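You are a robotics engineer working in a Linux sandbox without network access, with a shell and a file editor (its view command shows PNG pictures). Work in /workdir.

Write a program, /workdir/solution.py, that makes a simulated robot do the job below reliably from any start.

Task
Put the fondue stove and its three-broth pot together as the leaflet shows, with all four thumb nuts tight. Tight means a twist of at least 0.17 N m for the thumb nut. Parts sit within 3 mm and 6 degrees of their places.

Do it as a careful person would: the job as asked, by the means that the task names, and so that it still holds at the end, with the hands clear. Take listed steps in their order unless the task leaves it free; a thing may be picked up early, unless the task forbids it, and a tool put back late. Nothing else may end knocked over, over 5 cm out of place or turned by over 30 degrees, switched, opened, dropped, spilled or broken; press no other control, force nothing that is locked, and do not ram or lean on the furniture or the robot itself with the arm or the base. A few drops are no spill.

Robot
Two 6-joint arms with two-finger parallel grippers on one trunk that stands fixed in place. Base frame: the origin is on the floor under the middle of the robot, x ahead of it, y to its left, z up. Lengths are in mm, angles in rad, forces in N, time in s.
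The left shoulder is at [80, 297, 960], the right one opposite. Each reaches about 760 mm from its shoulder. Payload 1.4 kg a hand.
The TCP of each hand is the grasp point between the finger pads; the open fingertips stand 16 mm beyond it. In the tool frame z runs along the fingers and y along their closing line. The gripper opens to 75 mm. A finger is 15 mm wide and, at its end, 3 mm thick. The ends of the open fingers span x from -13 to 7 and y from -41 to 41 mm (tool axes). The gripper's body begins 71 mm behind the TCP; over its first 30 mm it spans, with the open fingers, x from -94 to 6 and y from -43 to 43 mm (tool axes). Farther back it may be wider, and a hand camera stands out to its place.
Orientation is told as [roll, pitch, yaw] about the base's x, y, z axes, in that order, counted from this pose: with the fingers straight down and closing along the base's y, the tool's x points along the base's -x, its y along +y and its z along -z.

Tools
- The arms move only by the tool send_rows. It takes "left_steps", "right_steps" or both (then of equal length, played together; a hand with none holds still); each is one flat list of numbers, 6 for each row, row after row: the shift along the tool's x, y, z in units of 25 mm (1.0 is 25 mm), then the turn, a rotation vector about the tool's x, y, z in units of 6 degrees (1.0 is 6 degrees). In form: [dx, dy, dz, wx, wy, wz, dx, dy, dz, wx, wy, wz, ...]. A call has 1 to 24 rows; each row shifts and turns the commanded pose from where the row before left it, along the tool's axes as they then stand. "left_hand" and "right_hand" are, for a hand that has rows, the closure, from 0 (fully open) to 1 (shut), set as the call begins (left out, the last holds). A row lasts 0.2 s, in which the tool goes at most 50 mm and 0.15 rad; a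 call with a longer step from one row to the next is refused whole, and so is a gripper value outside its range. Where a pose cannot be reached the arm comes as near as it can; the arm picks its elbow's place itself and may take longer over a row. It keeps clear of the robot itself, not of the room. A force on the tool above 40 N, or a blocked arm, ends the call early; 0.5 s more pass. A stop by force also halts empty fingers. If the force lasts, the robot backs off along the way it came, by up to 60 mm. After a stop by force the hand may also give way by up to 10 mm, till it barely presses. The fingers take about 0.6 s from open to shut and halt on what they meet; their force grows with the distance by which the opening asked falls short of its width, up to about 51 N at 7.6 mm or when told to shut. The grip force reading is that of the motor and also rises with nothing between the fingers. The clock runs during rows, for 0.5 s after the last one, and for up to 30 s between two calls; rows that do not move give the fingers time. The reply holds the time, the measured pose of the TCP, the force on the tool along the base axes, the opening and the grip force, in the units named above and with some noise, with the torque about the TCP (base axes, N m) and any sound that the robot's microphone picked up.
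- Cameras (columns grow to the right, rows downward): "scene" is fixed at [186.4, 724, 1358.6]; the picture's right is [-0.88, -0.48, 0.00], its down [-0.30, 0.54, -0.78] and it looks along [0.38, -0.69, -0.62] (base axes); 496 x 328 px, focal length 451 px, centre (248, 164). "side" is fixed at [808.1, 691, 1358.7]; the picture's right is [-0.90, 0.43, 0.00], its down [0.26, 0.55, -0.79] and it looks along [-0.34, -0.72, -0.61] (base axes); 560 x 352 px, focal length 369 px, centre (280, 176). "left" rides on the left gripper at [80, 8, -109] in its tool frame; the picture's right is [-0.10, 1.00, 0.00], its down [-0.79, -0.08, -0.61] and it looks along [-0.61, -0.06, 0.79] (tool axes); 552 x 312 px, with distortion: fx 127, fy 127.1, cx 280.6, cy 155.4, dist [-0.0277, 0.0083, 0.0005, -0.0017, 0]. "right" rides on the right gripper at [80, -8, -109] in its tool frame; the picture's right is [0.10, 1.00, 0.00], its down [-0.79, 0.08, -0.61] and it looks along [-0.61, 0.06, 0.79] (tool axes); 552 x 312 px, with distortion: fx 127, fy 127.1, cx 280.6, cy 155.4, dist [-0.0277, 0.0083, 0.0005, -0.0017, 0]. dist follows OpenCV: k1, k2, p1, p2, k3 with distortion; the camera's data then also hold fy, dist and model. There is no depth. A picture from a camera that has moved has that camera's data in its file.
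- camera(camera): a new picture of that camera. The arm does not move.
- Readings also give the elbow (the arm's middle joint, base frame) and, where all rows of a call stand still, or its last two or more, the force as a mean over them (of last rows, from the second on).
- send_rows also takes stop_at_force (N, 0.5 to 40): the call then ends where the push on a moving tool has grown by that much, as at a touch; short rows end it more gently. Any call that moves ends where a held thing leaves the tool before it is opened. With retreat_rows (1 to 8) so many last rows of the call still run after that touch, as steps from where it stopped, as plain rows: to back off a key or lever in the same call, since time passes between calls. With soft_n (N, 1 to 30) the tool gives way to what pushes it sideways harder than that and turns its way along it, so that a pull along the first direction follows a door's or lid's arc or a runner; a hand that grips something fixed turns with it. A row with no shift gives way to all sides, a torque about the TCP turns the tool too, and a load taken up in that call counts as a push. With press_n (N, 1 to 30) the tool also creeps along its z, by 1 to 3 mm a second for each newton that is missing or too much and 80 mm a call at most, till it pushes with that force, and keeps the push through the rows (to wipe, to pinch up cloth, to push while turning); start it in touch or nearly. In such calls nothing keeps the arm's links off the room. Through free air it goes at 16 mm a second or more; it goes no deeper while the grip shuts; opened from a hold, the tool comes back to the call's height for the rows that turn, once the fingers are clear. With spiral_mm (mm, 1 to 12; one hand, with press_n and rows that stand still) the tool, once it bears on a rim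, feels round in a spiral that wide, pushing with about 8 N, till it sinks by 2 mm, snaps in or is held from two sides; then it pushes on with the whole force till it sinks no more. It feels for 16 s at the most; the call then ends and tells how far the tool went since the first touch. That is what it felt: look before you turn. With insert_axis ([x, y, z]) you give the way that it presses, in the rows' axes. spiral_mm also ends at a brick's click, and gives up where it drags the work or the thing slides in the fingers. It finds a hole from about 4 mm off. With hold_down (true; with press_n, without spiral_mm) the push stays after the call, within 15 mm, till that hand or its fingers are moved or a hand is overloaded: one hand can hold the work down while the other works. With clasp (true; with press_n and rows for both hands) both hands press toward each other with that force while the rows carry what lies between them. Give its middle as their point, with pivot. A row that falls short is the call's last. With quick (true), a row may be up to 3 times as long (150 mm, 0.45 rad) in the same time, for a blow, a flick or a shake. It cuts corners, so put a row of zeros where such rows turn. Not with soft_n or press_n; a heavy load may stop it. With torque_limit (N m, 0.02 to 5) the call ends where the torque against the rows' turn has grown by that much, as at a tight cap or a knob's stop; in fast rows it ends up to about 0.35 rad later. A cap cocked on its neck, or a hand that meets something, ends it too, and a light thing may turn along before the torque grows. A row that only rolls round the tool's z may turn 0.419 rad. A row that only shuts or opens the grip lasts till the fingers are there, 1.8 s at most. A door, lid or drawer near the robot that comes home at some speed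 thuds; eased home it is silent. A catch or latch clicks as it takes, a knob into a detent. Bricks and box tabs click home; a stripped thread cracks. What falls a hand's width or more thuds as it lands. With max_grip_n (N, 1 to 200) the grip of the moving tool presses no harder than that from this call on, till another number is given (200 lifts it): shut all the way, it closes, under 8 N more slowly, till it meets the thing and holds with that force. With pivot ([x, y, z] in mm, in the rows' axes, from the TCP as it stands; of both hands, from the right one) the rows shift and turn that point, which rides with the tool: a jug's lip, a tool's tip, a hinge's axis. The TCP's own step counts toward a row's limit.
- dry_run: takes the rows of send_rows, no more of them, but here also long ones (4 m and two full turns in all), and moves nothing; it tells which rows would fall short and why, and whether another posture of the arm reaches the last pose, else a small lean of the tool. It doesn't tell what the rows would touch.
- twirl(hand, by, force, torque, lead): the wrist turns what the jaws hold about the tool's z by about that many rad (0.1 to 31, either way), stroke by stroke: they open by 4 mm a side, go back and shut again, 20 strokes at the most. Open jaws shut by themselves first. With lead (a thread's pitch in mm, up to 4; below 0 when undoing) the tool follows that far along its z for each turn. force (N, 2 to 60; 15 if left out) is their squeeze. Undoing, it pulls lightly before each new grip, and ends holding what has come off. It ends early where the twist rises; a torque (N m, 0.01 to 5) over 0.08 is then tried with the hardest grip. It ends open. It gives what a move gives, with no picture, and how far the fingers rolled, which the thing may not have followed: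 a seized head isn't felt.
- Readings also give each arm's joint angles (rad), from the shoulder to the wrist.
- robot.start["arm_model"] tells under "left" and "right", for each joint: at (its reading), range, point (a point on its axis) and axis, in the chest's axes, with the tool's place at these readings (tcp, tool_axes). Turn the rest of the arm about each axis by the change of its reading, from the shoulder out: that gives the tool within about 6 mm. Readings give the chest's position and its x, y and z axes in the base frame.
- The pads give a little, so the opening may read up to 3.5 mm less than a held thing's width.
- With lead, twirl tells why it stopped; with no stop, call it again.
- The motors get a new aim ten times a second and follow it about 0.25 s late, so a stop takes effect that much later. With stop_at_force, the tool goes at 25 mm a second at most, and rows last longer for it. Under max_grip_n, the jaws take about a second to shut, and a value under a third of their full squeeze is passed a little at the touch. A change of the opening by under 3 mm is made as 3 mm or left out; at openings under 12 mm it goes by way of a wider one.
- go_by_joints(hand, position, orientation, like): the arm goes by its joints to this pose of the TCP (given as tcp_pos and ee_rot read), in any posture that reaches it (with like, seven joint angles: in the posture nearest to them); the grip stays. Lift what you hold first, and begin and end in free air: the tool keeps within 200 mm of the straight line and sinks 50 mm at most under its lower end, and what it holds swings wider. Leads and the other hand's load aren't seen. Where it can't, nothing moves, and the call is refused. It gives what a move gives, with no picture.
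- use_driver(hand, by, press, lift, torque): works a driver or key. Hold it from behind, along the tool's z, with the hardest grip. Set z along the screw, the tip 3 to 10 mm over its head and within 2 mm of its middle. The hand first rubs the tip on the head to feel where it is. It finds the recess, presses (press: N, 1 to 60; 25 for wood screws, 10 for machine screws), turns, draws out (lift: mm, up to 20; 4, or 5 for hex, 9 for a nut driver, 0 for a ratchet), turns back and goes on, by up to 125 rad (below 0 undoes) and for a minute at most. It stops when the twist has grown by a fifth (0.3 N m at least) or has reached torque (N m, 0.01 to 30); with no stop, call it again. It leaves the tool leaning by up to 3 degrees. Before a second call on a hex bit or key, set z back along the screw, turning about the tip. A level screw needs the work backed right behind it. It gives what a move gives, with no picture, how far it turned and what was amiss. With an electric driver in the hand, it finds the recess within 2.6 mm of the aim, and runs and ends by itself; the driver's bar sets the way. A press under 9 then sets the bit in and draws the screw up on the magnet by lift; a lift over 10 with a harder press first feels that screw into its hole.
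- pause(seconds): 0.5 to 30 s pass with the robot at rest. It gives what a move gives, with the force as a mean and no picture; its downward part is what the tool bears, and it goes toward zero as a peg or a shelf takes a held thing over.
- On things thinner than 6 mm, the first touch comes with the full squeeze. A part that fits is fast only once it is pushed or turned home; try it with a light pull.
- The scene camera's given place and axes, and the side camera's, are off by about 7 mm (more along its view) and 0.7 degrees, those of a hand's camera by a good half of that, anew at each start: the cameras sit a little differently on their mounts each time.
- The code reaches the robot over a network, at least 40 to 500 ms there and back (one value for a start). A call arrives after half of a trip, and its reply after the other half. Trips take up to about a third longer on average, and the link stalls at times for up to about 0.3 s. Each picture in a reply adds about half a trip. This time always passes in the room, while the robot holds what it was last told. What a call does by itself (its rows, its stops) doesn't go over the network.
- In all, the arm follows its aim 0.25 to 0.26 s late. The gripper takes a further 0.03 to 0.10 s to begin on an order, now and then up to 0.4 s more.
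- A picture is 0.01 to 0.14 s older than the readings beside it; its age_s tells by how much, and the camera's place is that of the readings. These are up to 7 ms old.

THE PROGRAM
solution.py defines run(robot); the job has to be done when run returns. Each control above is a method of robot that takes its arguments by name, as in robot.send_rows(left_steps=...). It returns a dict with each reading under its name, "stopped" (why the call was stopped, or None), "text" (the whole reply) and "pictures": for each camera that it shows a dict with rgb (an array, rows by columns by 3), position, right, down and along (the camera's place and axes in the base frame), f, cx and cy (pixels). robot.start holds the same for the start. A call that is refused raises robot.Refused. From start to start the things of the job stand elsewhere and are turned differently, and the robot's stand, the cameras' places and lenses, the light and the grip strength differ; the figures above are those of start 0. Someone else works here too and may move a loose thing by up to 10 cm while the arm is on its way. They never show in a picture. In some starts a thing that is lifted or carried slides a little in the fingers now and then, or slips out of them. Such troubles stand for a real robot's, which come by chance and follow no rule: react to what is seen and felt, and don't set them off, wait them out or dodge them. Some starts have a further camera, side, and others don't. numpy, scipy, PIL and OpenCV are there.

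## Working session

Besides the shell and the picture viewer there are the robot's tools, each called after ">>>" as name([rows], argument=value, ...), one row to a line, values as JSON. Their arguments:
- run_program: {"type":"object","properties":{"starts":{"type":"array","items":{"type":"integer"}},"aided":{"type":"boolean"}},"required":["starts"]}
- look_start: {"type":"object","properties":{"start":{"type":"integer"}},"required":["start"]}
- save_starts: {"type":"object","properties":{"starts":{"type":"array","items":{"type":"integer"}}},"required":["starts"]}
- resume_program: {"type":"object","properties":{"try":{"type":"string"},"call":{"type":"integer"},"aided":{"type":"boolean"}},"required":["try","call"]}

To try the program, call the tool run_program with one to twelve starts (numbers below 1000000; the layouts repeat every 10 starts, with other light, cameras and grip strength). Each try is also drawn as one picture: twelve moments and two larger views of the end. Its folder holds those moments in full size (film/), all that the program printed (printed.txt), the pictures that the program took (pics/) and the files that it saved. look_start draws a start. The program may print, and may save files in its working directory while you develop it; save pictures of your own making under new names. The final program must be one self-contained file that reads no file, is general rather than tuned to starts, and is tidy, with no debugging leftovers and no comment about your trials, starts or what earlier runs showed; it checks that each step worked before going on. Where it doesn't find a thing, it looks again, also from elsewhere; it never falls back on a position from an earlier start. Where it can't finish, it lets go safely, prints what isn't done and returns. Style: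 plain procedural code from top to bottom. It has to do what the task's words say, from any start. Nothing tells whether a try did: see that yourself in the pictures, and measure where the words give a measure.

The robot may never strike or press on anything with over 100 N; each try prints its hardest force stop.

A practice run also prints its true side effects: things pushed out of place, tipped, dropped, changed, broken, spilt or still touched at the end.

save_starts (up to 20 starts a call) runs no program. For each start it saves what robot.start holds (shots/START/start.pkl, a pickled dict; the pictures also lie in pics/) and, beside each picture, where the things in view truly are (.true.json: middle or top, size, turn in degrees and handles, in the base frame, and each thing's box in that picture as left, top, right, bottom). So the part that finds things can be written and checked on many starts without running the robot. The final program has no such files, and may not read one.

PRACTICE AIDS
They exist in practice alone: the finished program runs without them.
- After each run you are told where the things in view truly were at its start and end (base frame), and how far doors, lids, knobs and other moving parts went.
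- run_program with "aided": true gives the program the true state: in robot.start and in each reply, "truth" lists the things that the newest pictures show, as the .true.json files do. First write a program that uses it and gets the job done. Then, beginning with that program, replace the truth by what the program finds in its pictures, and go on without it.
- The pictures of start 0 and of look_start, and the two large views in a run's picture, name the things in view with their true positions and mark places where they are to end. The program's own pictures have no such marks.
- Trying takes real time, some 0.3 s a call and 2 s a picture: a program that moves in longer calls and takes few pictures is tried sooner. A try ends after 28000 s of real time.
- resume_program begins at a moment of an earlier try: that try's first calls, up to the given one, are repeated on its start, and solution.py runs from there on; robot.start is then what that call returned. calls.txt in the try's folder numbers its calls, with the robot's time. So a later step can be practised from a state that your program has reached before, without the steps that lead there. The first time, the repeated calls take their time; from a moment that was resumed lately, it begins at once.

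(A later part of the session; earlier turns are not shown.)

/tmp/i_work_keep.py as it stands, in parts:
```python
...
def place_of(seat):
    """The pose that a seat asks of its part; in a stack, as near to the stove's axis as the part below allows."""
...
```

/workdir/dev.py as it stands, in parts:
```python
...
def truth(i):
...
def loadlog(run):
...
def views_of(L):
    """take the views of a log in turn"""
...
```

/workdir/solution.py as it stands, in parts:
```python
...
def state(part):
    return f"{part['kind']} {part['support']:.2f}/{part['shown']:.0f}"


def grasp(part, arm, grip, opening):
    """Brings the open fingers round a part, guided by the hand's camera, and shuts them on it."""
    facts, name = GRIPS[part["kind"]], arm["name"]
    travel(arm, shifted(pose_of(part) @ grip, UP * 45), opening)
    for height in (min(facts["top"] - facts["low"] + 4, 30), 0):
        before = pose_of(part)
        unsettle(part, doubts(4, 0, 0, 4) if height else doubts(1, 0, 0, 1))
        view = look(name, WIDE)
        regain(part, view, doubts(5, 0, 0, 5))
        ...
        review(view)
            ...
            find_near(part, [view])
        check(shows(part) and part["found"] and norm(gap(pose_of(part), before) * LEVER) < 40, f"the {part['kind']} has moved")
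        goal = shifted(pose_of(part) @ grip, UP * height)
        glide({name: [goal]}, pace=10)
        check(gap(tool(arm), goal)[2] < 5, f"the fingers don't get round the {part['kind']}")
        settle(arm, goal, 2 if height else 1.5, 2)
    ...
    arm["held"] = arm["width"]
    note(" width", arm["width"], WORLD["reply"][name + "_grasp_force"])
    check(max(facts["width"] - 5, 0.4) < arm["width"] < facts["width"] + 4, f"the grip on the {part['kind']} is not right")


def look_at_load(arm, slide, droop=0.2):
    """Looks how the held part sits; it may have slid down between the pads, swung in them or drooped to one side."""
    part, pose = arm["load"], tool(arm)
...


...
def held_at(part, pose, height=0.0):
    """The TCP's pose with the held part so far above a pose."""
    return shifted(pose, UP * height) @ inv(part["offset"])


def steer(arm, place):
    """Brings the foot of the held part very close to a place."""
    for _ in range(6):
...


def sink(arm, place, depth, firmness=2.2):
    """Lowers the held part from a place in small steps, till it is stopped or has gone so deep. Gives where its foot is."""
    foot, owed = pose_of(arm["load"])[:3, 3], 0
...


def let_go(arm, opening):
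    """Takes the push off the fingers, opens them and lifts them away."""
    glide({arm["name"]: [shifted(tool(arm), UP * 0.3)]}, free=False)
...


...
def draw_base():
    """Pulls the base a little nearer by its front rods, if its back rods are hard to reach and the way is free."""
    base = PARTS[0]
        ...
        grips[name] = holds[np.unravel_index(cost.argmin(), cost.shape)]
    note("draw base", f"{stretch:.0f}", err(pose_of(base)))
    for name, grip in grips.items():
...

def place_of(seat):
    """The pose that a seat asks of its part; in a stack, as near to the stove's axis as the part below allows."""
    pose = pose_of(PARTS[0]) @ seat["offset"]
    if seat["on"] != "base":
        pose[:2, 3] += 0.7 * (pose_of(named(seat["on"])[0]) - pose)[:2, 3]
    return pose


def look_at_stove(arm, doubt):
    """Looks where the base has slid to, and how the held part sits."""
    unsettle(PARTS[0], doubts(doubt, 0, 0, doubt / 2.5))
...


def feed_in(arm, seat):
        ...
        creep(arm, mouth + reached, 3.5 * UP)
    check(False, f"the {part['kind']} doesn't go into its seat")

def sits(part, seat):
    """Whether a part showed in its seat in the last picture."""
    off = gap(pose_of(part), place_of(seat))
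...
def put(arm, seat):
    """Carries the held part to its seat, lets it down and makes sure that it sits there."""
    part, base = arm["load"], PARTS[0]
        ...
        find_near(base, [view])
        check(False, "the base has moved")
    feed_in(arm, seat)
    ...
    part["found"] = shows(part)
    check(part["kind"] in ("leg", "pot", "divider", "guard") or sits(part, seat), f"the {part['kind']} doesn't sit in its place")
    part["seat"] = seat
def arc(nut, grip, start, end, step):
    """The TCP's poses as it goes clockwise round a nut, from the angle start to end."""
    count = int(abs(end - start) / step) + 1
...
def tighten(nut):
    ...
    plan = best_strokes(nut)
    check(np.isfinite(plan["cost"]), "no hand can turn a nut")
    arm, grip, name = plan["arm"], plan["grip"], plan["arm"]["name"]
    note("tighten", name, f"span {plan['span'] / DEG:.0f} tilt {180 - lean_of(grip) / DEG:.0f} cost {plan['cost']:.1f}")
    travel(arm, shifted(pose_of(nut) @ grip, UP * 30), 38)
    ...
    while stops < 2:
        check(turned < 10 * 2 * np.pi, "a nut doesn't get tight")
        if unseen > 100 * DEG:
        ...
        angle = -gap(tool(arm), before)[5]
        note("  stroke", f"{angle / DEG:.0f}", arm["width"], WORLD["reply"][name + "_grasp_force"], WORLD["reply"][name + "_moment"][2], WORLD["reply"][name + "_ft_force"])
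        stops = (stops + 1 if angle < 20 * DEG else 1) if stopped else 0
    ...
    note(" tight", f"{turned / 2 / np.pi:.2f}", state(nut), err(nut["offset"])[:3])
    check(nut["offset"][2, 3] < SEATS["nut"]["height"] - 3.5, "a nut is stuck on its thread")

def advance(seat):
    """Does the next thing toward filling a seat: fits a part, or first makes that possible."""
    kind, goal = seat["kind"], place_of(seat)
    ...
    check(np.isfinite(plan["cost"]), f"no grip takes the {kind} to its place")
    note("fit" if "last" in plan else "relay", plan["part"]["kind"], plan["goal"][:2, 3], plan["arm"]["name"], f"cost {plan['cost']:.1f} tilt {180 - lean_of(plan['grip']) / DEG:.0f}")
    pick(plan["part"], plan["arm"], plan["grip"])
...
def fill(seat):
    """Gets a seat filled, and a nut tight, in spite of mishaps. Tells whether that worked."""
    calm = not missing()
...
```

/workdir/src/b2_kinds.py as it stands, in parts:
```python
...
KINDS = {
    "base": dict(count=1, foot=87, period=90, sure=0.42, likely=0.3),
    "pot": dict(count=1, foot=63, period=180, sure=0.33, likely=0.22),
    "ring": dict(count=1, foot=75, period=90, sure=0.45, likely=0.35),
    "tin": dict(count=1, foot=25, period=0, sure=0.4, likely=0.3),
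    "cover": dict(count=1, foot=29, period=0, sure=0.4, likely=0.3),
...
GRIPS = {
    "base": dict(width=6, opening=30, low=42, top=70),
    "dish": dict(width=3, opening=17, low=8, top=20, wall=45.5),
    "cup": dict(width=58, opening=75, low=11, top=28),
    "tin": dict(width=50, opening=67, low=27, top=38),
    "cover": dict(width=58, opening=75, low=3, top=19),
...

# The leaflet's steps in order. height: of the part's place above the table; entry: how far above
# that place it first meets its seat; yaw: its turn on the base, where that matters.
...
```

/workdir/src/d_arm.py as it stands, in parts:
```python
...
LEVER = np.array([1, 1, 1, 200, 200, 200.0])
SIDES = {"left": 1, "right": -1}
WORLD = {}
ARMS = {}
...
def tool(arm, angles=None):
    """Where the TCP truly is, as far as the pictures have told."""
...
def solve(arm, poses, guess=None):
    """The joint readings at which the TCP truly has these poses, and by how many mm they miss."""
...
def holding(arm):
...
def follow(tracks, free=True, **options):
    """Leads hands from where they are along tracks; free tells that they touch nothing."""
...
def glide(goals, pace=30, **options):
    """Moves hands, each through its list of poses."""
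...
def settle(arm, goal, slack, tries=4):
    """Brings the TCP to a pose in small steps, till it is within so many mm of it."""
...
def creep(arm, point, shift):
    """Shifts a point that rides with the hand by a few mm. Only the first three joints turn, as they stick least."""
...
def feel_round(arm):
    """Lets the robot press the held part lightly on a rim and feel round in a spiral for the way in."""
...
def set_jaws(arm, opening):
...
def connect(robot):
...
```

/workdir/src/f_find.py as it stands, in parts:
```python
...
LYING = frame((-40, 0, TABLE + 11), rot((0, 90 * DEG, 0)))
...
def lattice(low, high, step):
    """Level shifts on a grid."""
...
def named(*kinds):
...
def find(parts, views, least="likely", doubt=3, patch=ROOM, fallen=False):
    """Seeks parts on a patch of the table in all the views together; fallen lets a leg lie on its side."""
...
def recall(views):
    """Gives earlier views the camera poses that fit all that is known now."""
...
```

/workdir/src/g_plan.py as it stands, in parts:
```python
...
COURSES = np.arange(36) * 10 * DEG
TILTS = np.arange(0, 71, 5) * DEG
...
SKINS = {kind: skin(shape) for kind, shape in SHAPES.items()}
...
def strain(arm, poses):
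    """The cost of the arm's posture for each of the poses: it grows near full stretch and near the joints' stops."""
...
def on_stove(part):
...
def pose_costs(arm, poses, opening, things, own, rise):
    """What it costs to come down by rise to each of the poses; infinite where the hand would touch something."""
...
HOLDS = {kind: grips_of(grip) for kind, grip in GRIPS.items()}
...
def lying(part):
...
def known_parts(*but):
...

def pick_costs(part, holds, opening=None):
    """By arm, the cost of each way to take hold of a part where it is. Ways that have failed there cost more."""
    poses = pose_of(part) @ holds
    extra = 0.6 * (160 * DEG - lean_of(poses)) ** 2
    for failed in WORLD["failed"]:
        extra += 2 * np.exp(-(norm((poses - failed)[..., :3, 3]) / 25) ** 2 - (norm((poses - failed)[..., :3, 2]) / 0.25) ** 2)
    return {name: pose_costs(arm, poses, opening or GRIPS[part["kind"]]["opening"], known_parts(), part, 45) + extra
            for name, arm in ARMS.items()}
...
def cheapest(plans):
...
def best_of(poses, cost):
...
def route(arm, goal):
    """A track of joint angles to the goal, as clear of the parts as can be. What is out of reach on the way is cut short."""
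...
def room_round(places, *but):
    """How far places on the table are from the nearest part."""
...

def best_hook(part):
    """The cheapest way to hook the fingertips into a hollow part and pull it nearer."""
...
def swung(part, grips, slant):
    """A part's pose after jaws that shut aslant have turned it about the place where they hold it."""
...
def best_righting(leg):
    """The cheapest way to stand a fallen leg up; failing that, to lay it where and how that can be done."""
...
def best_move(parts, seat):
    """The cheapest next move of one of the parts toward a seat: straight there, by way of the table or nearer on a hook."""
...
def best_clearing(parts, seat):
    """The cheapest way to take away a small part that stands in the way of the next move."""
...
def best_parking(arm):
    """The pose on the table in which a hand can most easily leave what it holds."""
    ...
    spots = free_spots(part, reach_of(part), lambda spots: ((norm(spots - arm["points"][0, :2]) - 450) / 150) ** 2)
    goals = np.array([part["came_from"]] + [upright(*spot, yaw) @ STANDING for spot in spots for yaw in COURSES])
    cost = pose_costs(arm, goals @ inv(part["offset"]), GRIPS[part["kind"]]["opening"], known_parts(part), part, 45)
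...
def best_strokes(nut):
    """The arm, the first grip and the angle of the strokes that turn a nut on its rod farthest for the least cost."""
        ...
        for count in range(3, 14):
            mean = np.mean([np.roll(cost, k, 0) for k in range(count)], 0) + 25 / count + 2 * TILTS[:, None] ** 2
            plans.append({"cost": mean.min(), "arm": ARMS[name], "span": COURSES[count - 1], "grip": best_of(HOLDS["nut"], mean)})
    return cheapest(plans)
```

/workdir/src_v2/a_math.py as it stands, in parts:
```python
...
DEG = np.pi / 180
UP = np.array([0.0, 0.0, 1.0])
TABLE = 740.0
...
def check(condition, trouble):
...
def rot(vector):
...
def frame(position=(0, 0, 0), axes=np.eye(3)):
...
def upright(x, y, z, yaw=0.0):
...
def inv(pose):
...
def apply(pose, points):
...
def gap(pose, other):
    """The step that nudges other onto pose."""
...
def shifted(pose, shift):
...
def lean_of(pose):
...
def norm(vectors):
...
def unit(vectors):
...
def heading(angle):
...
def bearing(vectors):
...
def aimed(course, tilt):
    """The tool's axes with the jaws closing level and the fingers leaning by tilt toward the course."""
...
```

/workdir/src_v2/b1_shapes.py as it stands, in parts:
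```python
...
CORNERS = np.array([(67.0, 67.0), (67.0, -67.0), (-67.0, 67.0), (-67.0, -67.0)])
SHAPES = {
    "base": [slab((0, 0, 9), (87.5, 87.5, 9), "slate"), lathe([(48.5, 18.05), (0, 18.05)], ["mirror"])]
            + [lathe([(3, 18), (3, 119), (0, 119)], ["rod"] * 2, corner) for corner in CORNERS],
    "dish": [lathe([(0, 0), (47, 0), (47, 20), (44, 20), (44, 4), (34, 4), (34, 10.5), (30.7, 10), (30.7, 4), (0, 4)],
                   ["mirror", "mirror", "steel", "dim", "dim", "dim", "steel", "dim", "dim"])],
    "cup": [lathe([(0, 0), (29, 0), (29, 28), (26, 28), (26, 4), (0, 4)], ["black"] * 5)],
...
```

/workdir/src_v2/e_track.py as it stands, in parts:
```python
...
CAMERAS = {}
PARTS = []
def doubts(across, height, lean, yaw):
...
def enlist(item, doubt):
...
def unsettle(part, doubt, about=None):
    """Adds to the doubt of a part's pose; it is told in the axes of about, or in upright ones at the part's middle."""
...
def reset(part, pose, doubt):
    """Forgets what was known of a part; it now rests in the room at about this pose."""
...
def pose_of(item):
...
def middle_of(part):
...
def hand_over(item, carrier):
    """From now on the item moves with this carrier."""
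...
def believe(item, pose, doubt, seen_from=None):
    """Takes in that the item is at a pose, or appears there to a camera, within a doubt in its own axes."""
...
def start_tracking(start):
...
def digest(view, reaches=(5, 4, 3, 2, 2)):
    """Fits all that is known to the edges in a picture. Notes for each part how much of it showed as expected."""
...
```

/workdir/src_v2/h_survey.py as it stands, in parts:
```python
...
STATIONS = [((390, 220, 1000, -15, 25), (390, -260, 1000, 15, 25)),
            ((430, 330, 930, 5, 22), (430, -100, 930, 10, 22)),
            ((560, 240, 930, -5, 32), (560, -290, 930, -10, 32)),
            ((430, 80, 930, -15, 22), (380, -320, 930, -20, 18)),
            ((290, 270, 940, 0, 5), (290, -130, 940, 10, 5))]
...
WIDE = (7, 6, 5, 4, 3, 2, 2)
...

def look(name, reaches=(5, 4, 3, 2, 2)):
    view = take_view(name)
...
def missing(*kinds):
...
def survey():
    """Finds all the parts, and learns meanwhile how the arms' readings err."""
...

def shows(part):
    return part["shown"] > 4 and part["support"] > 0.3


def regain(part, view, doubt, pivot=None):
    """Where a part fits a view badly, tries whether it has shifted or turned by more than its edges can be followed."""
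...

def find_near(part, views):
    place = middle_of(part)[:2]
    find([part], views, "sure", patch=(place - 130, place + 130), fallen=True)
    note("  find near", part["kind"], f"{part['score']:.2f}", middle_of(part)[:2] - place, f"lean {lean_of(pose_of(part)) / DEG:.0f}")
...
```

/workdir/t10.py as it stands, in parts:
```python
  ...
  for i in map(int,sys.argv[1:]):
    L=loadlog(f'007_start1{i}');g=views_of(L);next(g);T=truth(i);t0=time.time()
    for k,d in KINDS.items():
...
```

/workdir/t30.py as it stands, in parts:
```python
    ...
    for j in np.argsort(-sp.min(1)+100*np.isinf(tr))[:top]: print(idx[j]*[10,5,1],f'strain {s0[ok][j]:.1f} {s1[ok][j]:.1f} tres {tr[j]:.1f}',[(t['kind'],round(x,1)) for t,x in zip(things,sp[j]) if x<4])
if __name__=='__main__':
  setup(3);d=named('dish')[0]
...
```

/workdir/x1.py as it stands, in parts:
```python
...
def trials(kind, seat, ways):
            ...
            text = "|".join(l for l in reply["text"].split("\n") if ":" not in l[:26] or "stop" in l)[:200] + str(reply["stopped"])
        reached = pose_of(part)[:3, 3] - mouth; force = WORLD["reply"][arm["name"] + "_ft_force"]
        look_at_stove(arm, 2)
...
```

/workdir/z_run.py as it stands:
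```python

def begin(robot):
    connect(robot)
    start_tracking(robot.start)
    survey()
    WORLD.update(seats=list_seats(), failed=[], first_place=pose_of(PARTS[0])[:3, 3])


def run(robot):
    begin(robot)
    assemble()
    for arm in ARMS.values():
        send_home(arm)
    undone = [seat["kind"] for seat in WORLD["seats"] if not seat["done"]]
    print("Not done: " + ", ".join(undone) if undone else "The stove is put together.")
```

```bash
cd /workdir; cat > src/i_work.py <<'E'

# ---------------------------------------------------------------- handling parts


def state(part):
    return f"{part['kind']} {part['support']:.2f}/{part['shown']:.0f}"


def approach(part, arm, grip, opening):
    """Brings the open fingers round a part, guided by the hand's camera."""
    facts, name = GRIPS[part["kind"]], arm["name"]
    WORLD["tried"].append(pose_of(part) @ grip)
    travel(arm, shifted(pose_of(part) @ grip, UP * 45), opening)
    for height in (min(facts["top"] - facts["low"] + 4, 30), 0):
        before = pose_of(part)
        unsettle(part, doubts(4, 0, 0, 4) if height else doubts(1, 0, 0, 1))
        view = look(name, WIDE)
        regain(part, view, doubts(5, 0, 0, 5))
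        note(" hover", state(part), gap(pose_of(part), before)[[0, 1, 5]] * [1, 1, 1 / DEG])
        review(view, part)
        if absent(part):
            find_near(part, [view])
        check(part["found"] and norm(gap(pose_of(part), before) * LEVER) < 40, f"the {part['kind']} has moved")
        goal = shifted(pose_of(part) @ grip, UP * height)
        glide({name: [goal]}, pace=10)
        check(gap(tool(arm), goal)[2] < 5, f"the fingers don't get round the {part['kind']}")
        settle(arm, goal, 2 if height else 1.5, 2)
    note(" at", err(inv(grip) @ inv(pose_of(part)) @ tool(arm)))


def grasp(part, arm, grip, opening):
    width = GRIPS[part["kind"]]["width"]
    approach(part, arm, grip, opening)
    set_jaws(arm, 0)
    arm["held"] = arm["width"]
    note(" width", arm["width"], WORLD["reply"][arm["name"] + "_grasp_force"])
    check(max(width - 5, 0.4) < arm["width"] < width + 4, f"the grip on the {part['kind']} is not right")


def look_at_load(arm, slide, droop=0.2):
    """Looks how the held part sits; it may have slid down between the pads, swung in them or drooped to one side."""
    part, pose = arm["load"], tool(arm)
    unsettle(part, slide * np.array([0.3, 0.1, 1, droop * DEG, 1.3 * DEG, 0.3 * DEG]), upright(*pose[:3, 3], bearing(pose[:3, 1]) - 90 * DEG))
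    view = look(arm["name"], WIDE if slide > 1 else (4, 3, 2, 2))
    regain(part, view, doubts(3, 4, 6, 4), pose[:3, 3])
    return view


def sunk(part):
    """How far a part on the stove has to rise to be free of its seat."""
    seat = SEATS[part["kind"]]
    near = norm(middle_of(part)[:2] - middle_of(PARTS[0])[:2]) < 110
    return near * max(0, TABLE + seat["height"] + seat["entry"] - pose_of(part)[2, 3])


def pick(plan):
    """Takes hold of a part as planned and lifts it."""
    part, arm, grip, slant = plan["part"], plan["arm"], plan["grip"], plan.get("slant", 0)
    if "end" in plan:
        reset(part, pose_of(part) @ plan["end"], doubts(4, 0.1, 0.1, 4))
    grasp(part, arm, inv(pose_of(part)) @ swung(part, grip, slant) @ grip, GRIPS[part["kind"]]["opening"] + 40 * abs(slant))
    pose = swung(part, grip, slant)
    aside = (inv(tool(arm)) @ pose @ grip)[1, 3]
    part["offset"] = inv(pose_of(part["carrier"])) @ shifted(pose, -aside * tool(arm)[:3, 1])
    unsettle(part, doubts(1 + 5 * abs(slant), 0.2, 0.5, 1 + 3 * lying(part)))
    regain(part, look(arm["name"], WIDE if lying(part) else (5, 4, 3, 2, 2)), doubts(2, 1, 4, 6), tool(arm)[:3, 3])
    if not on_stove(part):
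        part["came_from"] = pose_of(part)
    hand_over(part, arm)
    arm["load"], part["seat"] = part, None
    note(" shut", state(part), err(part["offset"] @ grip))
    arm["lag_cov"][:, 0, 0] += (0.3 * DEG) ** 2
    rise(arm, 35 + sunk(part))
    look_at_load(arm, 1.5, 1.5 if "wall" in GRIPS[part["kind"]] else 0.3)
    note(" lifted", state(part), err(part["offset"] @ grip), arm["width"], WORLD["reply"][arm["name"] + "_ft_force"])


def held_at(part, pose, height=0.0):
    """The TCP's pose with the held part so far above a pose."""
    return shifted(pose, UP * height) @ inv(part["offset"])


def steer(arm, place):
    """Brings the foot of the held part very close to a place."""
    for _ in range(6):
        foot = pose_of(arm["load"])[:3, 3]
        if norm((place - foot) * [1, 1, 0.4]) < 0.6:
            break
        creep(arm, foot, place - foot)


def sink(arm, place, depth):
    """Lowers the held part from a place in small steps, till it is stopped or has gone so deep."""
    foot, owed = pose_of(arm["load"])[:3, 3], 0
    while owed < 2.2 and foot[2] > place[2] - depth:
        aside = (place - foot)[:2] * (foot[2] > place[2] - 2.5)
        creep(arm, foot, np.r_[aside, -1.8])
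        above, foot = foot, pose_of(arm["load"])[:3, 3]
        owed = 0.75 * owed + 1.8 - (above - foot)[2]


def let_go(arm, opening):
    """Takes the push off the fingers, opens them and lifts them away."""
    glide({arm["name"]: [shifted(tool(arm), UP * 0.3)]}, free=False)
    if arm["load"]:
        hand_over(arm["load"], None)
    arm["load"] = None
    set_jaws(arm, opening)
    arm["lag_cov"][:, 0, 0] += (0.3 * DEG) ** 2
    rise(arm, 42)


def set_down(arm, spot):
    """Stands or lays the held part at a spot on the table."""
    part = arm["load"]
    travel(arm, held_at(part, spot, 30))
    look_at_load(arm, 1.5)
    glide({arm["name"]: [held_at(part, spot, 5)]}, pace=10)
    settle(arm, held_at(part, spot, 5), 2.5, 1)
    sink(arm, spot[:3, 3] + 5 * UP, 6)
    let_go(arm, GRIPS[part["kind"]]["opening"])
    reset(part, shifted(spot, (pose_of(part) - spot)[:3, 3] * [1, 1, 0]), doubts(3, 0.1, 0.1, 3))
    view = look(arm["name"], WIDE)
    regain(part, view, doubts(5, 0, 0, 5))
    note(" parked", state(part), err(inv(spot) @ pose_of(part)))
    if absent(part):
        look_for(part, arm, view)


def hook(plan):
    """Pulls a hollow part nearer with the fingertips behind its wall."""
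    part, arm = plan["part"], plan["arm"]
    pull = gap(plan["goal"], pose_of(part))[:3] * [1, 1, 0]
    approach(part, arm, plan["grip"], 3)
    glide({arm["name"]: [shifted(tool(arm), 1.1 * pull)]}, pace=5, free=False)
    glide({arm["name"]: [shifted(tool(arm), 40 * UP - 0.1 * pull)]}, pace=10, free=False)
    set_jaws(arm, 75)
    look_for(part, arm, look(arm["name"], WIDE))


def stretch_at(places):
    """How far the arms have to reach for the farthest rod, with the base at each of the places."""
    reaches = [norm(places[..., None, :2] + CORNERS - arm["points"][0, :2]) for arm in ARMS.values()]
    return 0.8 * np.min(reaches, 0).max(-1) + 0.2 * np.mean(reaches, (0, -1))


def draw_base():
    """Pulls the base a little nearer by its front rods, if its back rods are hard to reach and the way is free."""
    base, loaded = PARTS[0], list(filter(on_stove, PARTS))
    place, edge = pose_of(base)[:3, 3], apply(pose_of(base), SKINS["base"][SKINS["base"][:, 2] == 0])
    if stretch_at(place) < 635 or WORLD["draws"] > 2:
        return
    shifts = lattice((-42, -30), (0, 30), 3)
    shifts = shifts[norm(shifts) < 43] + (WORLD["first_place"] - place) * [1, 1, 0]
    swept = edge + np.multiply.outer([0.3, 0.65, 1], shifts)[:, :, None]
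    room = room_round(swept.reshape(-1, 3), *loaded).reshape(swept.shape[:3]).min((0, 2))
    gains = (stretch_at(place) - stretch_at(place + shifts)) * (room > 7)
    goal, grips = upright(*place + shifts[gains.argmax()]), {}
    for name, side in SIDES.items() if gains.max() > 15 else ():
        holds = shifted(HOLDS["base"], (-67, 67 * side, 0))
        cost = pick_costs(base, holds)[name] + pose_costs(ARMS[name], goal @ holds, 30, known_parts(*loaded), base, 45)
        cost[side * np.sin(COURSES) > -0.3] = np.inf
        if np.isfinite(cost.min()):
            grips[name] = best_of(holds, cost)
    if len(grips) < 2:
        return
    note("draw base", f"{stretch_at(place):.0f}", err(pose_of(base)), shifts[gains.argmax()])
    WORLD["draws"] += 1
    for name, grip in grips.items():
        grasp(base, ARMS[name], grip, GRIPS["base"]["opening"])
    start = pose_of(base)
    before = {name: tool(arm) for name, arm in ARMS.items()}
    glide({name: [goal @ inv(start) @ pose] for name, pose in before.items()}, pace=4, free=False)
    moved = np.mean([gap(tool(arm), before[name])[:3] for name, arm in ARMS.items()], 0)
    base["offset"] = shifted(start, moved * [1, 1, 0])
    unsettle(base, doubts(4, 0, 0, 2))
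    for arm in ARMS.values():
        let_go(arm, GRIPS["base"]["opening"])
        regain(base, look(arm["name"], WIDE), doubts(5, 0, 0, 3))
    note(" drawn", state(base), moved, err(pose_of(base)))


# ---------------------------------------------------------------- putting the stove together

# Where a part is tried in turn, in mm along and across the camera's line of sight.
AIMS = [(0, 0), (2, 0), (-2, 0), (0, 1.5), (0, -1.5), (4, 0), (-4, 0)]


def look_at_stove(arm, doubt):
    """Looks where the base has slid to, and how the held part sits."""
    base, before = PARTS[0], pose_of(PARTS[0])
    unsettle(base, doubts(doubt, 0, 0, doubt / 2.5))
    view = look_at_load(arm, min(doubt / 2, 1.5)) if arm["load"] else look(arm["name"], WIDE)
    regain(base, view, doubts(5, 0, 0, 3))
    if base["shown"] > 30 and absent(base):
        find_near(base, [view])
        check(base["found"] and norm(gap(pose_of(base), before) * LEVER) < 30, "the base has moved")
    return view


def is_in(part, seat):
    """Whether the foot of a part is all round inside the mouth of its seat."""
    off, entry = gap(pose_of(part), place_of(seat)), seat["entry"]
    depth = entry - off[2] - min(entry / 12, 1) * seat["rim"] * norm(off[3:5])
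    return norm(off[:2]) < 13 and depth > min(3.5, 0.5 * entry)


def take_as_in(part, seat):
    """Takes in that the foot of a part lies on the axis of its seat."""
    believe(part, place_of(seat), doubts(seat["play"] + 0.5, 1e3, 1e3, 1e3), named(seat["on"])[0])


def where(part, seat):
    return state(part), gap(pose_of(part), shifted(place_of(seat), UP * seat["entry"])) / [1, 1, 1, DEG, DEG, DEG]


def feed_in(arm, seat):
    """Lowers the held part into the mouth of its seat. Where it meets the rim, it feels round, and then tries close by."""
    part, entry = arm["load"], seat["entry"]
    for aim in AIMS:
        settle(arm, held_at(part, place_of(seat), entry + 6), 1.3, 3)
        look_at_stove(arm, 1)
        settle(arm, held_at(part, place_of(seat), entry + 5), 1.6, 2)
        sight = bearing(pose_of(part)[:3, 3] - pose_of(CAMERAS[arm["name"]])[:3, 3])
        start = place_of(seat)[:3, 3] + rot(UP * sight) @ [*aim, entry + 3]
        steer(arm, start)
        note("  above", *where(part, seat))
        sink(arm, start, 3 + min(entry, 8))
        look_at_stove(arm, 1)
        note(" probe", *where(part, seat))
        if is_in(part, seat):
            return
        feel_round(arm)
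        note("  felt", *where(part, seat))
        unsettle(PARTS[0], doubts(4, 0, 0, 2))
        if is_in(part, seat):
            take_as_in(part, seat)
        look_at_stove(arm, 2.5)
        note(" spiral", *where(part, seat), state(PARTS[0]), err(pose_of(PARTS[0]))[[0, 1, 5]])
        if is_in(part, seat):
            return
        glide({arm["name"]: [shifted(tool(arm), UP * (5 + sunk(part)))]}, pace=5, free=False)
    check(False, f"the {part['kind']} doesn't go into its seat")


def lower(arm, seat):
    """Lets the held part down in its seat to just above its place. Tells whether it got there."""
    part, rest = arm["load"], 0.08 * seat["entry"]
    for _ in range(4):
        height = gap(pose_of(part), place_of(seat))[2]
        if height < rest + 2:
            break
        take_as_in(part, seat)
        glide({arm["name"]: [held_at(part, place_of(seat), max(rest, height - 45))]}, pace=7, free=False)
        if height > 15:
            look_at_stove(arm, 1.5)
        note("  lower", *where(part, seat), WORLD["reply"][arm["name"] + "_ft_force"])
    return gap(pose_of(part), place_of(seat))[2] < rest + 5


def sits(part, seat):
    """Whether a part showed in its seat in the last picture."""
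    off = gap(pose_of(part), place_of(seat))
    turn = abs(off[5]) if KINDS[part["kind"]]["period"] else 0
    return (part["shown"] > 4 and part["support"] > 0.35 and norm(off[:2]) < 5 and turn < 4 * DEG
            and abs(off[2]) < 2.8 and norm(off[3:5]) < min(5 * DEG, 2.4 / seat["rim"]))


def put(arm, seat):
    """Carries the held part to its seat, lets it down and makes sure that it sits there."""
    part, base = arm["load"], PARTS[0]
    travel(arm, held_at(part, place_of(seat), seat["entry"] + 18))
    look_at_stove(arm, 3)
    note(" over", state(part), state(base), err(inv(place_of(seat)) @ pose_of(part)))
    feed_in(arm, seat)
    down = lower(arm, seat)
    let_go(arm, GRIPS[part["kind"]]["opening"])
    hand_over(part, base)
    if down:
        unsettle(part, doubts(3, 9, 3, 0))
        believe(part, place_of(seat), doubts(1, 0.1, 0.1, 1e3), base)
    for side in (0, 1, -1):
        unsettle(part, doubts(1, 1.5, 1.5, 2))
        if side:
            go_aside(arm, middle_of(part), side)
        view = look_at_stove(arm, 1.5 + abs(side))
        regain(part, view, doubts(4, 4 if down else 10, 4, 4))
        note(" left", state(part), gap(pose_of(part), place_of(seat)) / [1, 1, 1, DEG, DEG, DEG], state(base), err(pose_of(base))[[0, 1, 5]])
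        if sits(part, seat):
            believe(part, place_of(seat), doubts(seat["play"], 0.3, 0.2, 1e3), named(seat["on"])[0])
            part.update(seat=seat, turned=0)
            return
    if absent(part):
        look_for(part, arm, view)
    check(False, f"the {part['kind']} doesn't sit in its place")


def arc(nut, grip, start, end, step):
    """The TCP's poses as it goes clockwise round a nut, from the angle start to end."""
    count = int(abs(end - start) / step) + 1
    return [pose_of(nut) @ upright(0, 0, 1.5, -angle) @ grip for angle in np.linspace(start, end, count + 1)[1:]]


def tighten(nut):
    """Runs a nut down its thread, stroke by stroke, till its twist stops slow strokes again and again."""
    plan = best_strokes(nut)
    check(np.isfinite(plan["cost"]), "no hand can turn a nut")
    arm, grip, name = plan["arm"], plan["grip"], plan["arm"]["name"]
    note("tighten", name, f"span {plan['span'] / DEG:.0f} tilt {180 - lean_of(grip) / DEG:.0f} cost {plan['cost']:.1f}")
    WORLD["tried"].append(pose_of(nut) @ grip)
    travel(arm, shifted(pose_of(nut) @ grip, UP * 30), 38)
    unseen, angle, stops = np.inf, 0, 0
    while stops < (3 if nut["turned"] > 5.5 else 6):
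        check(nut["turned"] < 10, "a nut doesn't get tight")
        if unseen > 100 * DEG or stops:
            unsettle(nut, doubts(0, 0.5, 0, 0))
            look_at_stove(arm, 2)
            note("  seen", f"{nut['turned']:.1f}", state(nut), err(nut["offset"])[:3], state(PARTS[0]), err(pose_of(PARTS[0]))[[0, 1, 5]])
            unseen = 0
        way_back = arc(nut, grip, angle, 0, 7.5 * DEG)
        glide({name: way_back}, pace=40 if angle else 10)
        settle(arm, way_back[-1], 2, 2)
        set_jaws(arm, 20 if nut["turned"] < 5.5 else 0)
        check(21 < arm["width"] < 29, "the fingers miss a nut")
        before, step = tool(arm), 1.5 if stops else 4 if nut["turned"] > 5.5 else 7
        stopped = glide({name: arc(nut, grip, 0, plan["span"], step * DEG)}, pace=40, free=False, torque_limit=TWIST)
        angle = -gap(tool(arm), before)[5]
        note("  stroke", f"{angle / DEG:.0f}", arm["width"], WORLD["reply"][name + "_grasp_force"], WORLD["reply"][name + "_moment"][2], WORLD["reply"][name + "_ft_force"])
        stops = (stops + 1 if angle < 25 * DEG else 1) if stopped else 0
        unseen += angle
        nut["turned"] += angle / (2 * np.pi)
        nut["offset"][2, 3] = max(nut["offset"][2, 3] - angle / (2 * np.pi), NUT_DOWN)
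        set_jaws(arm, 38)
    rise(arm, 40)
    unsettle(nut, doubts(0, 1, 0, 0))
    look_at_stove(arm, 2)
    note(" tight", f"{nut['turned']:.2f}", state(nut), err(nut["offset"])[:3])
    check(nut["offset"][2, 3] < NUT_DOWN + 2.5, "a nut is stuck on its thread")


def advance(seat):
    """Does the next thing toward filling a seat: fits a part, or first makes that possible."""
    parts = [part for part in named(seat["kind"]) if part["found"] and not part["seat"]]
    parts = [part for part in parts if on_stove(part)] or [part for part in parts if not lying(part)] or parts
    check(parts, f"no {seat['kind']} is to be seen")
    plan = best_move(parts, seat)
    if plan["cost"] > 14:
        plan = cheapest([plan, best_clearing(parts, seat)])
    check(np.isfinite(plan["cost"]), f"no grip takes the {seat['kind']} to its place")
    note(plan["move"], plan["part"]["kind"], plan["goal"][:2, 3], plan["arm"]["name"], f"cost {plan['cost']:.1f} tilt {180 - lean_of(plan['grip']) / DEG:.0f}", f"slant {plan['slant'] / DEG:.0f}" if "slant" in plan else "")
    if plan["move"] == "hook":
        hook(plan)
    elif plan["move"] == "park":
        pick(plan)
        set_down(plan["arm"], plan["goal"])
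    else:
        seat["offset"] = inv(pose_of(PARTS[0])) @ frame(apply(pose_of(PARTS[0]), seat["offset"][:3, 3]), plan["goal"][:3, :3])
        pick(plan)
        put(plan["arm"], seat)


def free_hands():
    """Puts down what is still held, looks for what has slipped out, and takes the fingers away from the parts."""
    for arm in ARMS.values():
        part = arm["load"]
        if holding(arm):
            rise(arm, 20 + sunk(part))
            set_down(arm, best_parking(arm))
        elif part:
            hand_over(part, None)
            arm["load"], part["found"] = None, False
            rise(arm, 40)
            set_jaws(arm, 75)
            look_for(part, arm, look(arm["name"], WIDE))
        elif arm["opening"] < 75 and tool(arm)[2, 3] < TABLE + 240:
            let_go(arm, max(arm["opening"], min(arm["width"] + 16, 75)))


def filled_by(seat):
    return next((part for part in PARTS if part["seat"] is seat and part["found"]), None)


def fill(seat):
    """Gets a seat filled, and a nut tight, in spite of mishaps. Tells whether that worked."""
    calm = True
    for _ in range(14):
        try:
            if not calm:
                free_hands()
            search()
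            calm = True
            if not any(leg["seat"] for leg in named("leg")):
                draw_base()
            if not filled_by(seat):
                advance(seat)
            if filled_by(seat):
                if seat["kind"] == "nut":
                    tighten(filled_by(seat))
                WORLD["tried"].clear()
                return True
        except Exception as trouble:
            print(f"Trouble with the {seat['kind']}: {trouble}")
            note("TROUBLE", trouble, "" if isinstance(trouble, RuntimeError) else _tb.format_exc()[-600:])
            calm = False
    return False


def list_seats():
    return [{**facts, "kind": kind, "done": False, "offset": upright(*spot, facts["height"], facts.get("yaw", 0))}
            for kind, facts in SEATS.items() for spot in (CORNERS if KINDS[kind]["count"] > 1 else [(0, 0)])]


def assemble():
    for seat in WORLD["seats"]:
        seat["done"] = seat["done"] or fill(seat)
        if not seat["done"]:
            break
E
python - <<'E'
s=open('/workdir/src/b2_kinds.py').read()
a=s.index("# The leaflet's steps")
s=s[:a]+'''# The leaflet's steps in order. height: of the part's place above the table; entry: how far above that place it first
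# meets its seat; rim: the radius at which it does; play: the room that the seat leaves; yaw: its turn on the base.
SEATS = {
    "dish": dict(on="base", height=12, entry=6, rim=47, play=1.5),
    "cup": dict(on="dish", height=16, entry=6.5, rim=29, play=1.5),
    "tin": dict(on="cup", height=20, entry=24, rim=25, play=1),
    "cover": dict(on="tin", height=44, entry=14, rim=26, play=1),
    "snuffer": dict(on="cover", height=59, entry=4, rim=12, play=1.2),
    "leg": dict(on="base", height=18, entry=101, rim=4, play=1.2),
    "ring": dict(on="base", height=98, entry=21, rim=80, play=0.8),
    "nut": dict(on="base", height=114, entry=5, rim=3, play=0.2),
    "pot": dict(on="ring", height=100, entry=8, rim=55, play=1.8, yaw=90 * DEG),
    "divider": dict(on="pot", height=112, entry=79, rim=50, play=1.2),
    "guard": dict(on="pot", height=183, entry=8, rim=60, play=1.5),
}
NUT_DOWN = 108.0  # the height of a nut that bears on the ring
TWIST = 0.33  # N m; well above what counts as tight, as the joints' friction shows in the reading
'''
open('/workdir/src/b2_kinds.py','w').write(s)

s=open('/workdir/src/g_plan.py').read()
s=s.replace('WORLD["failed"]','WORLD["tried"]').replace('for failed in','for tried in').replace('poses - failed','poses - tried').replace('Ways that have failed there cost more','Ways that were tried there cost more')
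s=s.replace('''def pick_costs(part, holds, opening=None):
    """By arm, the cost of each way to take hold of a part where it is. Ways that were tried there cost more."""
    poses = pose_of(part) @ holds
    extra = 0.6 * (160 * DEG - lean_of(poses)) ** 2
    for tried in WORLD["tried"]:
        extra += 2 * np.exp(-(norm((poses - tried)[..., :3, 3]) / 25) ** 2 - (norm((poses - tried)[..., :3, 2]) / 0.25) ** 2)
''','''def repetition(poses):
    """The cost of poses that are like those already tried for this step."""
    return sum(2 * np.exp(-(norm((poses - tried)[..., :3, 3]) / 25) ** 2 - (norm((poses - tried)[..., :3, 2]) / 0.25) ** 2)
               for tried in WORLD["tried"])


def pick_costs(part, holds, opening=None):
    """By arm, the cost of each way to take hold of a part where it is."""
    poses = pose_of(part) @ holds
    extra = 0.6 * (160 * DEG - lean_of(poses)) ** 2 + repetition(poses)
''')
s=s.replace('''+ 25 / count + 2 * TILTS[:, None] ** 2
''','''+ 25 / count + 2 * TILTS[:, None] ** 2
            mean += repetition(pose_of(nut) @ HOLDS["nut"]) / 2
''')
s=s.replace('''def best_hook(''','''def place_of(seat):
    """The pose that a seat asks of its part; in a stack, as near to the stove's axis as the part below allows."""
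    pose = pose_of(PARTS[0]) @ seat["offset"]
    if seat["on"] != "base":
        pose[:2, 3] += 0.7 * (pose_of(named(seat["on"])[0]) - pose)[:2, 3]
    return pose


def best_hook(''')
s+='''

# ---------------------------------------------------------------- getting about

# Where the hands wait: x, y, z, course and tilt in degrees.
HOMES = {"left": (270, 420, 1020, 15, 12), "right": (290, -320, 1020, 0, 12)}


def station(x, y, z, course, tilt):
    return frame((x, y, z), aimed(course * DEG, tilt * DEG))


def lead(arm, goal, opening=None):
    """Takes a hand to a pose in free air."""
    for _ in range(3):
        follow({arm["name"]: route(arm, goal)}, opening=opening)
        if norm(gap(goal, tool(arm)) * LEVER) < 40:
            return
    check(False, f"the {arm['name']} hand falls short")


def send_home(arm):
    home = station(*HOMES[arm["name"]])
    if norm(gap(home, tool(arm)) * LEVER) > 40:
        lead(arm, home)


def travel(arm, goal, opening=None):
    """Takes a hand to a pose in free air; the other hand goes out of its way first, unless it grips something."""
    for other in ARMS.values():
        if other is not arm and other["opening"] > 0:
            send_home(other)
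    lead(arm, goal, opening)


def rise(arm, height):
    """Lifts a hand straight up, as far as it can follow."""
    poses = shifted(tool(arm), np.outer(np.linspace(height, 0, 8), UP))
    glide({arm["name"]: [poses[np.argmax(solve(arm, poses, arm["angles"])[1] < 1)]]}, pace=12)
'''
open('/workdir/src/g_plan.py','w').write(s)

s=open('/workdir/src/h_survey.py').read()
a=s.index('HOMES = ');b=s.index('def look(')
s=s[:a]+'\n\n'+s[b:]
s=s.replace('''def shows(part):
    return part["shown"] > 4 and part["support"] > 0.3
''','''def absent(part):
    """Whether the last picture should have shown a part and didn't."""
    return part["shown"] > 4 and part["support"] < 0.3
''')
a=s.index('def find_near(')
s=s[:a]+'''def find_near(part, views, least="sure"):
    """Seeks a part on the table round the place where it was."""
    place = middle_of(part)[:2]
    find([part], views, least, patch=(place - 140, place + 140), fallen=True)
    note("  find near", part["kind"], f"{part['score']:.2f}", middle_of(part)[:2] - place, f"lean {lean_of(pose_of(part)) / DEG:.0f}")
    if part["found"]:
        digest(views[-1])


def review(view, *but):
    """Follows up the loose parts that should show plainly in a view and don't."""
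    for part in known_parts(*but):
        if not part["carrier"] and part["shown"] > 15 and part["support"] < 0.15 and part is not PARTS[0]:
            find_near(part, [view])
            part["found"] = True


def go_aside(arm, place, side):
    """Takes a hand to where its camera sees a place from above and from one side."""
    away = (place - arm["points"][0]) * [1, 1, 0]
    course = bearing(away) + side * 25 * DEG
    tallest = max(apply(pose_of(part), SKINS[part["kind"]])[:, 2].max() for part in known_parts())
    spot = arm["points"][0] + unit(away) * np.clip(norm(away), 380, 630) - 70 * heading(course)
    poses = frame(np.r_[spot[:2], tallest + 55], aimed(course, TILTS))
    travel(arm, best_of(poses, strain(arm, poses) + 3 * TILTS), 75)


def look_for(part, arm, view):
    """Seeks a part round the place where it was, in this view and in two more."""
    place, views, part["found"] = middle_of(part), [view], False
    for side in (1, -1):
        go_aside(arm, place, side)
        views.append(look(arm["name"], WIDE))
    find_near(part, views)
    review(views[-1], part)


def search():
    """Looks all over the table for the parts whose places aren't known."""
    views = []
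    for places in STATIONS:
        for name, place in zip(SIDES, places):
            if missing():
                travel(ARMS[name], station(*place), 75)
                views.append(look(name, WIDE))
        if missing():
            parts = missing()
            find(parts, recall(views), "likely" if places is STATIONS[-1] else "sure", fallen=True)
            note("  search", [(part["kind"], round(part["score"], 2), middle_of(part).round().tolist()) for part in parts])
'''
s=s.replace('def find_near(part, views, least="sure"):','def find_near(part, views):').replace('find([part], views, least, patch','find([part], views, "sure", patch')
open('/workdir/src/h_survey.py','w').write(s)
open('/workdir/z_run.py','w').write('''

def begin(robot):
    connect(robot)
    start_tracking(robot.start)
    WORLD.update(seats=list_seats(), tried=[], draws=0)
    survey()
    WORLD["first_place"] = pose_of(PARTS[0])[:3, 3]


def withdraw():
    """Leaves the hands empty and clear of the table."""
    for _ in range(3):
        try:
            if not all(seat["done"] for seat in WORLD["seats"]):
                free_hands()
            for arm in ARMS.values():
                send_home(arm)
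            return
        except Exception as trouble:
            print(f"Trouble in withdrawing: {trouble}")


def run(robot):
    try:
        begin(robot)
        assemble()
    except Exception as trouble:
        print(f"Trouble in looking about: {trouble}")
    withdraw()
    undone = [seat["kind"] for seat in WORLD["seats"] if not seat["done"]]
    print("Not done: " + ", ".join(undone) if undone else "The stove is put together.")
''')
E
cat > t13.py <<'E'
import re,traceback as _tb
exec(open('dev.py').read())
O=[]
def err(P): return P[:2,3]
def print_(*a): pass
def note(*a): O.append(' '.join(str(np.round(x).astype(int)) if isinstance(x,np.ndarray) else str(x) for x in a).replace('cost ','').replace('tilt ','t').replace('right','R').replace('left','L'))
def pick(plan):
    plan['arm']['load_']=plan['part']
def put(arm,seat): arm['load_'].update(carrier=PARTS[0],offset=seat['offset'].copy(),seat=seat)
def set_down(arm,spot): arm['load_'].update(offset=spot)
def hook(plan): plan['part']['offset']=plan['goal']
def tighten(nut):
    p=best_strokes(nut);O.append(f"[{p['arm']['name'][0]} span {p['span']/DEG:.0f} t{np.arccos(-p['grip'][2,2])/DEG:.0f} c{p['cost']:.1f}]" if np.isfinite(p['cost']) else '[NONE]')
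def free_hands(): pass
def search(): pass
def grasp(part,arm,grip,op):
    part['offset']=shifted(part['offset'],np.array([float(x) for x in O[-1].split('[')[-1][:-1].split()]));raise RuntimeError('')
def setup(i):
    L=loadlog(f'007_start1{i}');g=views_of(L);next(g);O.clear()
    for k,P in truth(i): PARTS.append(enlist(dict(kind=k,shape=SHAPES[k],carrier=None,offset=P,found=True,seat=None),np.zeros(6)))
    pts=np.concatenate([apply(pose_of(p),SKINS[p['kind']]) for p in PARTS]);WORLD.update(patch=(pts.min(0),pts.max(0)),hull=ConvexHull(pts[:,:2]).equations)
    WORLD.update(seats=list_seats(), tried=[], draws=0, first_place=pose_of(PARTS[0])[:3, 3])
    if len(named('nut'))<4: WORLD['seats'].pop(13)
if __name__=='__main__':
  for i in map(int,sys.argv[1:]):
    t0=time.time();setup(i);_p=print;print=print_;assemble();print=_p
    print(i,'| '.join(re.sub(r'^fit (\w\w\w)\w* \[.*?\]',r'\1',o) for o in O),f'{time.time()-t0:.0f}s',flush=True)
E
export OMP_NUM_THREADS=1 OPENBLAS_NUM_THREADS=1; bash mk.sh; timeout 500 python t13.py 3 2 > v/a.txt 2>&1 & timeout 500 python t13.py 8 5 > v/b.txt 2>&1; wait; cat v/a.txt v/b.txt | cut -c1-1000
```

```text
3 draw base 702 [ 651 -100] [-42  -9   0]| TROUBLE  | dis L 9.8 t50 | cup R 3.9 t35 | tin R 2.5 t35 | cov R 1.9 t35 | snu R 3.2 t40 | leg L 2.7 t65 | leg R 2.9 t60 | leg L 0.8 t45 | leg L 1.2 t60 | rin L 2.4 t50 | nut R 2.7 t50 | [r span 60 t55 c8.4]| nut R 2.2 t45 | [r span 80 t50 c5.9]| nut L 1.3 t40 | [r span 120 t35 c4.1]| pot R 1.6 t50 | div R 0.8 t60 | gua R 1.3 t45  14s
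2 draw base 692 [651   0] [-30   0   0]| TROUBLE  | dis L 5.8 t45 | cup L 4.9 t40 | tin R 3.2 t45 | cov L 7.4 t45 | snu L 3.7 t45 | leg L 1.4 t60 | leg R 1.4 t60 | leg L 0.7 t40 | leg L 0.8 t50 | rin L 1.3 t45 | nut L 3.2 t50 | [l span 60 t55 c7.9]| park nut [419 111] L 4.4 t20 | nut R 3.2 t50 | [r span 60 t55 c7.9]| nut L 1.2 t35 | [l span 110 t35 c3.9]| pot R 2.8 t55 | div R 1.0 t65 | gua R 1.8 t50  18s
8 draw base 661 [601 -50] [-42   9   0]| TROUBLE  | park leg [519 185] L 10.0 t45 | hook dish [743 309] L 9.5 t55 | dis L 6.5 t45 | cup R 3.8 t35 | tin R 2.5 t35 | cov L 2.1 t40 | snu L 5.4 t35 | leg L 1.1 t55 | leg R 1.1 t55 | leg L 0.7 t35 | leg L 0.7 t45 | rin L 1.3 t45 | nut L 2.0 t45 | [l span 80 t50 c6.1]| nut R 1.6 t45 | [r span 90 t45 c5.1]| nut L 1.1 t25 | [l span 120 t25 c3.3]| pot R 1.2 t45 | div R 0.7 t50 | gua R 1.3 t45  34s
5 draw base 644 [ 601 -150] [-33 -27   0]| TROUBLE  | park dish [401 -72] L 6.3 t35 | dis R 4.1 t25 | cup R 3.8 t35 | tin R 2.5 t35 | cov R 1.8 t25 | snu R 3.2 t40 | leg R 1.0 t50 | leg R 0.8 t45 | leg L 0.8 t50 | leg R 1.3 t60 | rin R 2.1 t50 | nut R 1.5 t40 | [r span 80 t45 c5.2]| nut R 1.3 t40 | [r span 110 t45 c4.6]| nut L 1.4 t40 | [r span 120 t20 c3.2]| pot R 1.1 t40 | div R 0.6 t45 | gua R 1.2 t35  18s
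```

```bash
cd /workdir; cat > t31.py <<'E'
exec(open('t13.py').read().split("if __name__")[0])
for i in map(int,sys.argv[1:]):
    setup(i)
    for seat in WORLD['seats'][:5]: named(seat['kind'])[0].update(carrier=PARTS[0],offset=seat['offset'].copy(),seat=seat)
    legs=sorted(named('leg'),key=lambda p:norm(pose_of(p)[:2,3]-[60,300]));homes=[pose_of(l) for l in legs]
    for j in (0,2,3):
        leg=legs[j];others=[l for l in legs if l is not leg]
        for l,seat in zip(others,WORLD['seats'][5:]): l.update(carrier=PARTS[0],offset=seat['offset'].copy())
        o=f'{i} r{norm(homes[j][:2,3]-[60,300]):.0f} ';t0=time.time()
        for yaw in (0,45,90,135):
            leg.update(carrier=None,offset=upright(*homes[j][:2,3],0,yaw*DEG)@LYING)
            if room_round(apply(pose_of(leg),SKINS['leg']),leg).min()<1: o+=' | x';continue
            p=best_righting(leg)
            o+=f" | {yaw}: {p['cost']:.1f}"+(f" {'lie' if lean_of(p['goal'])>1 else 'up'} {p['arm']['name'][0]} s{p['slant']/DEG:.0f} t{180-lean_of(p['grip'])/DEG:.0f}" if np.isfinite(p['cost']) else '')
        print(o,f'{time.time()-t0:.0f}s',flush=True)
for n,a in ARMS.items(): print(n,strain(a,station(*HOMES[n])[None]),solve(a,station(*HOMES[n]))[0]/DEG)
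E
export OMP_NUM_THREADS=1 OPENBLAS_NUM_THREADS=1; timeout 550 python t31.py 0 3 > v/a.txt 2>&1 & timeout 550 python t31.py 9 2 > v/b.txt 2>&1; wait; cat v/a.txt v/b.txt | cut -c1-200
```

```text
0 r304  | 0: 2.2 up l s0 t65 | 45: 0.8 up l s0 t50 | 90: 1.0 up l s0 t65 | 135: 1.1 up l s0 t50 12s
0 r414  | 0: 1.2 up l s0 t50 | 45: 0.8 up l s0 t50 | 90: 1.5 up l s0 t65 | 135: 1.2 up l s0 t50 11s
0 r480  | 0: 0.7 up l s0 t50 | 45: 0.8 up r s0 t50 | 90: 0.7 up l s0 t50 | 135: 0.7 up l s0 t50 18s
3 r447  | 0: 1.9 up l s0 t50 | 45: 0.7 up l s0 t50 | 90: 1.6 up l s0 t65 | 135: 2.4 up l s0 t50 10s
3 r496  | 0: 0.7 up l s0 t50 | 45: 0.7 up l s0 t50 | 90: 1.9 up l s0 t65 | 135: 3.4 up l s0 t50 10s
3 r581  | 0: 0.7 up l s0 t50 | 45: 1.2 up l s0 t50 | 90: 5.5 up l s40 t50 | 135: 0.8 up l s0 t50 10s
left [0.54] [-29.25  -7.33 101.43  74.26  87.07 -13.94]
right [0.54] [ -4.83  -9.71 103.45  74.31  88.99  -4.73]
9 r220  | 0: 3.7 up l s0 t65 | 45: 4.1 up l s0 t65 | 90: 1.0 up l s0 t65 | 135: 3.1 up l s0 t65 12s
9 r597  | 0: 0.9 up l s0 t50 | 45: 1.5 up l s0 t50 | 90: 7.8 up l s40 t40 | 135: 2.3 up l s0 t50 10s
9 r623  | 0: 1.0 up l s0 t50 | 45: 2.9 up l s0 t40 | 90: 7.7 up l s40 t40 | 135: 2.1 up l s0 t40 10s
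2 r401  | 0: 0.7 up l s0 t50 | 45: 0.7 up r s0 t50 | 90: 0.7 up r s0 t50 | 135: 0.7 up l s0 t50 13s
2 r513  | 0: 0.8 up l s0 t50 | 45: 0.7 up l s0 t50 | 90: 1.4 up l s0 t65 | 135: 0.8 up l s0 t50 12s
2 r529  | 0: 0.7 up l s0 t50 | 45: 0.8 up l s0 t50 | 90: 1.5 up l s0 t65 | 135: 2.3 up l s0 t50 9s
left [0.54] [-29.31  -7.28 101.4   74.25  87.06 -14.01]
right [0.54] [ -4.73  -9.69 103.44  74.29  89.02  -4.63]
```

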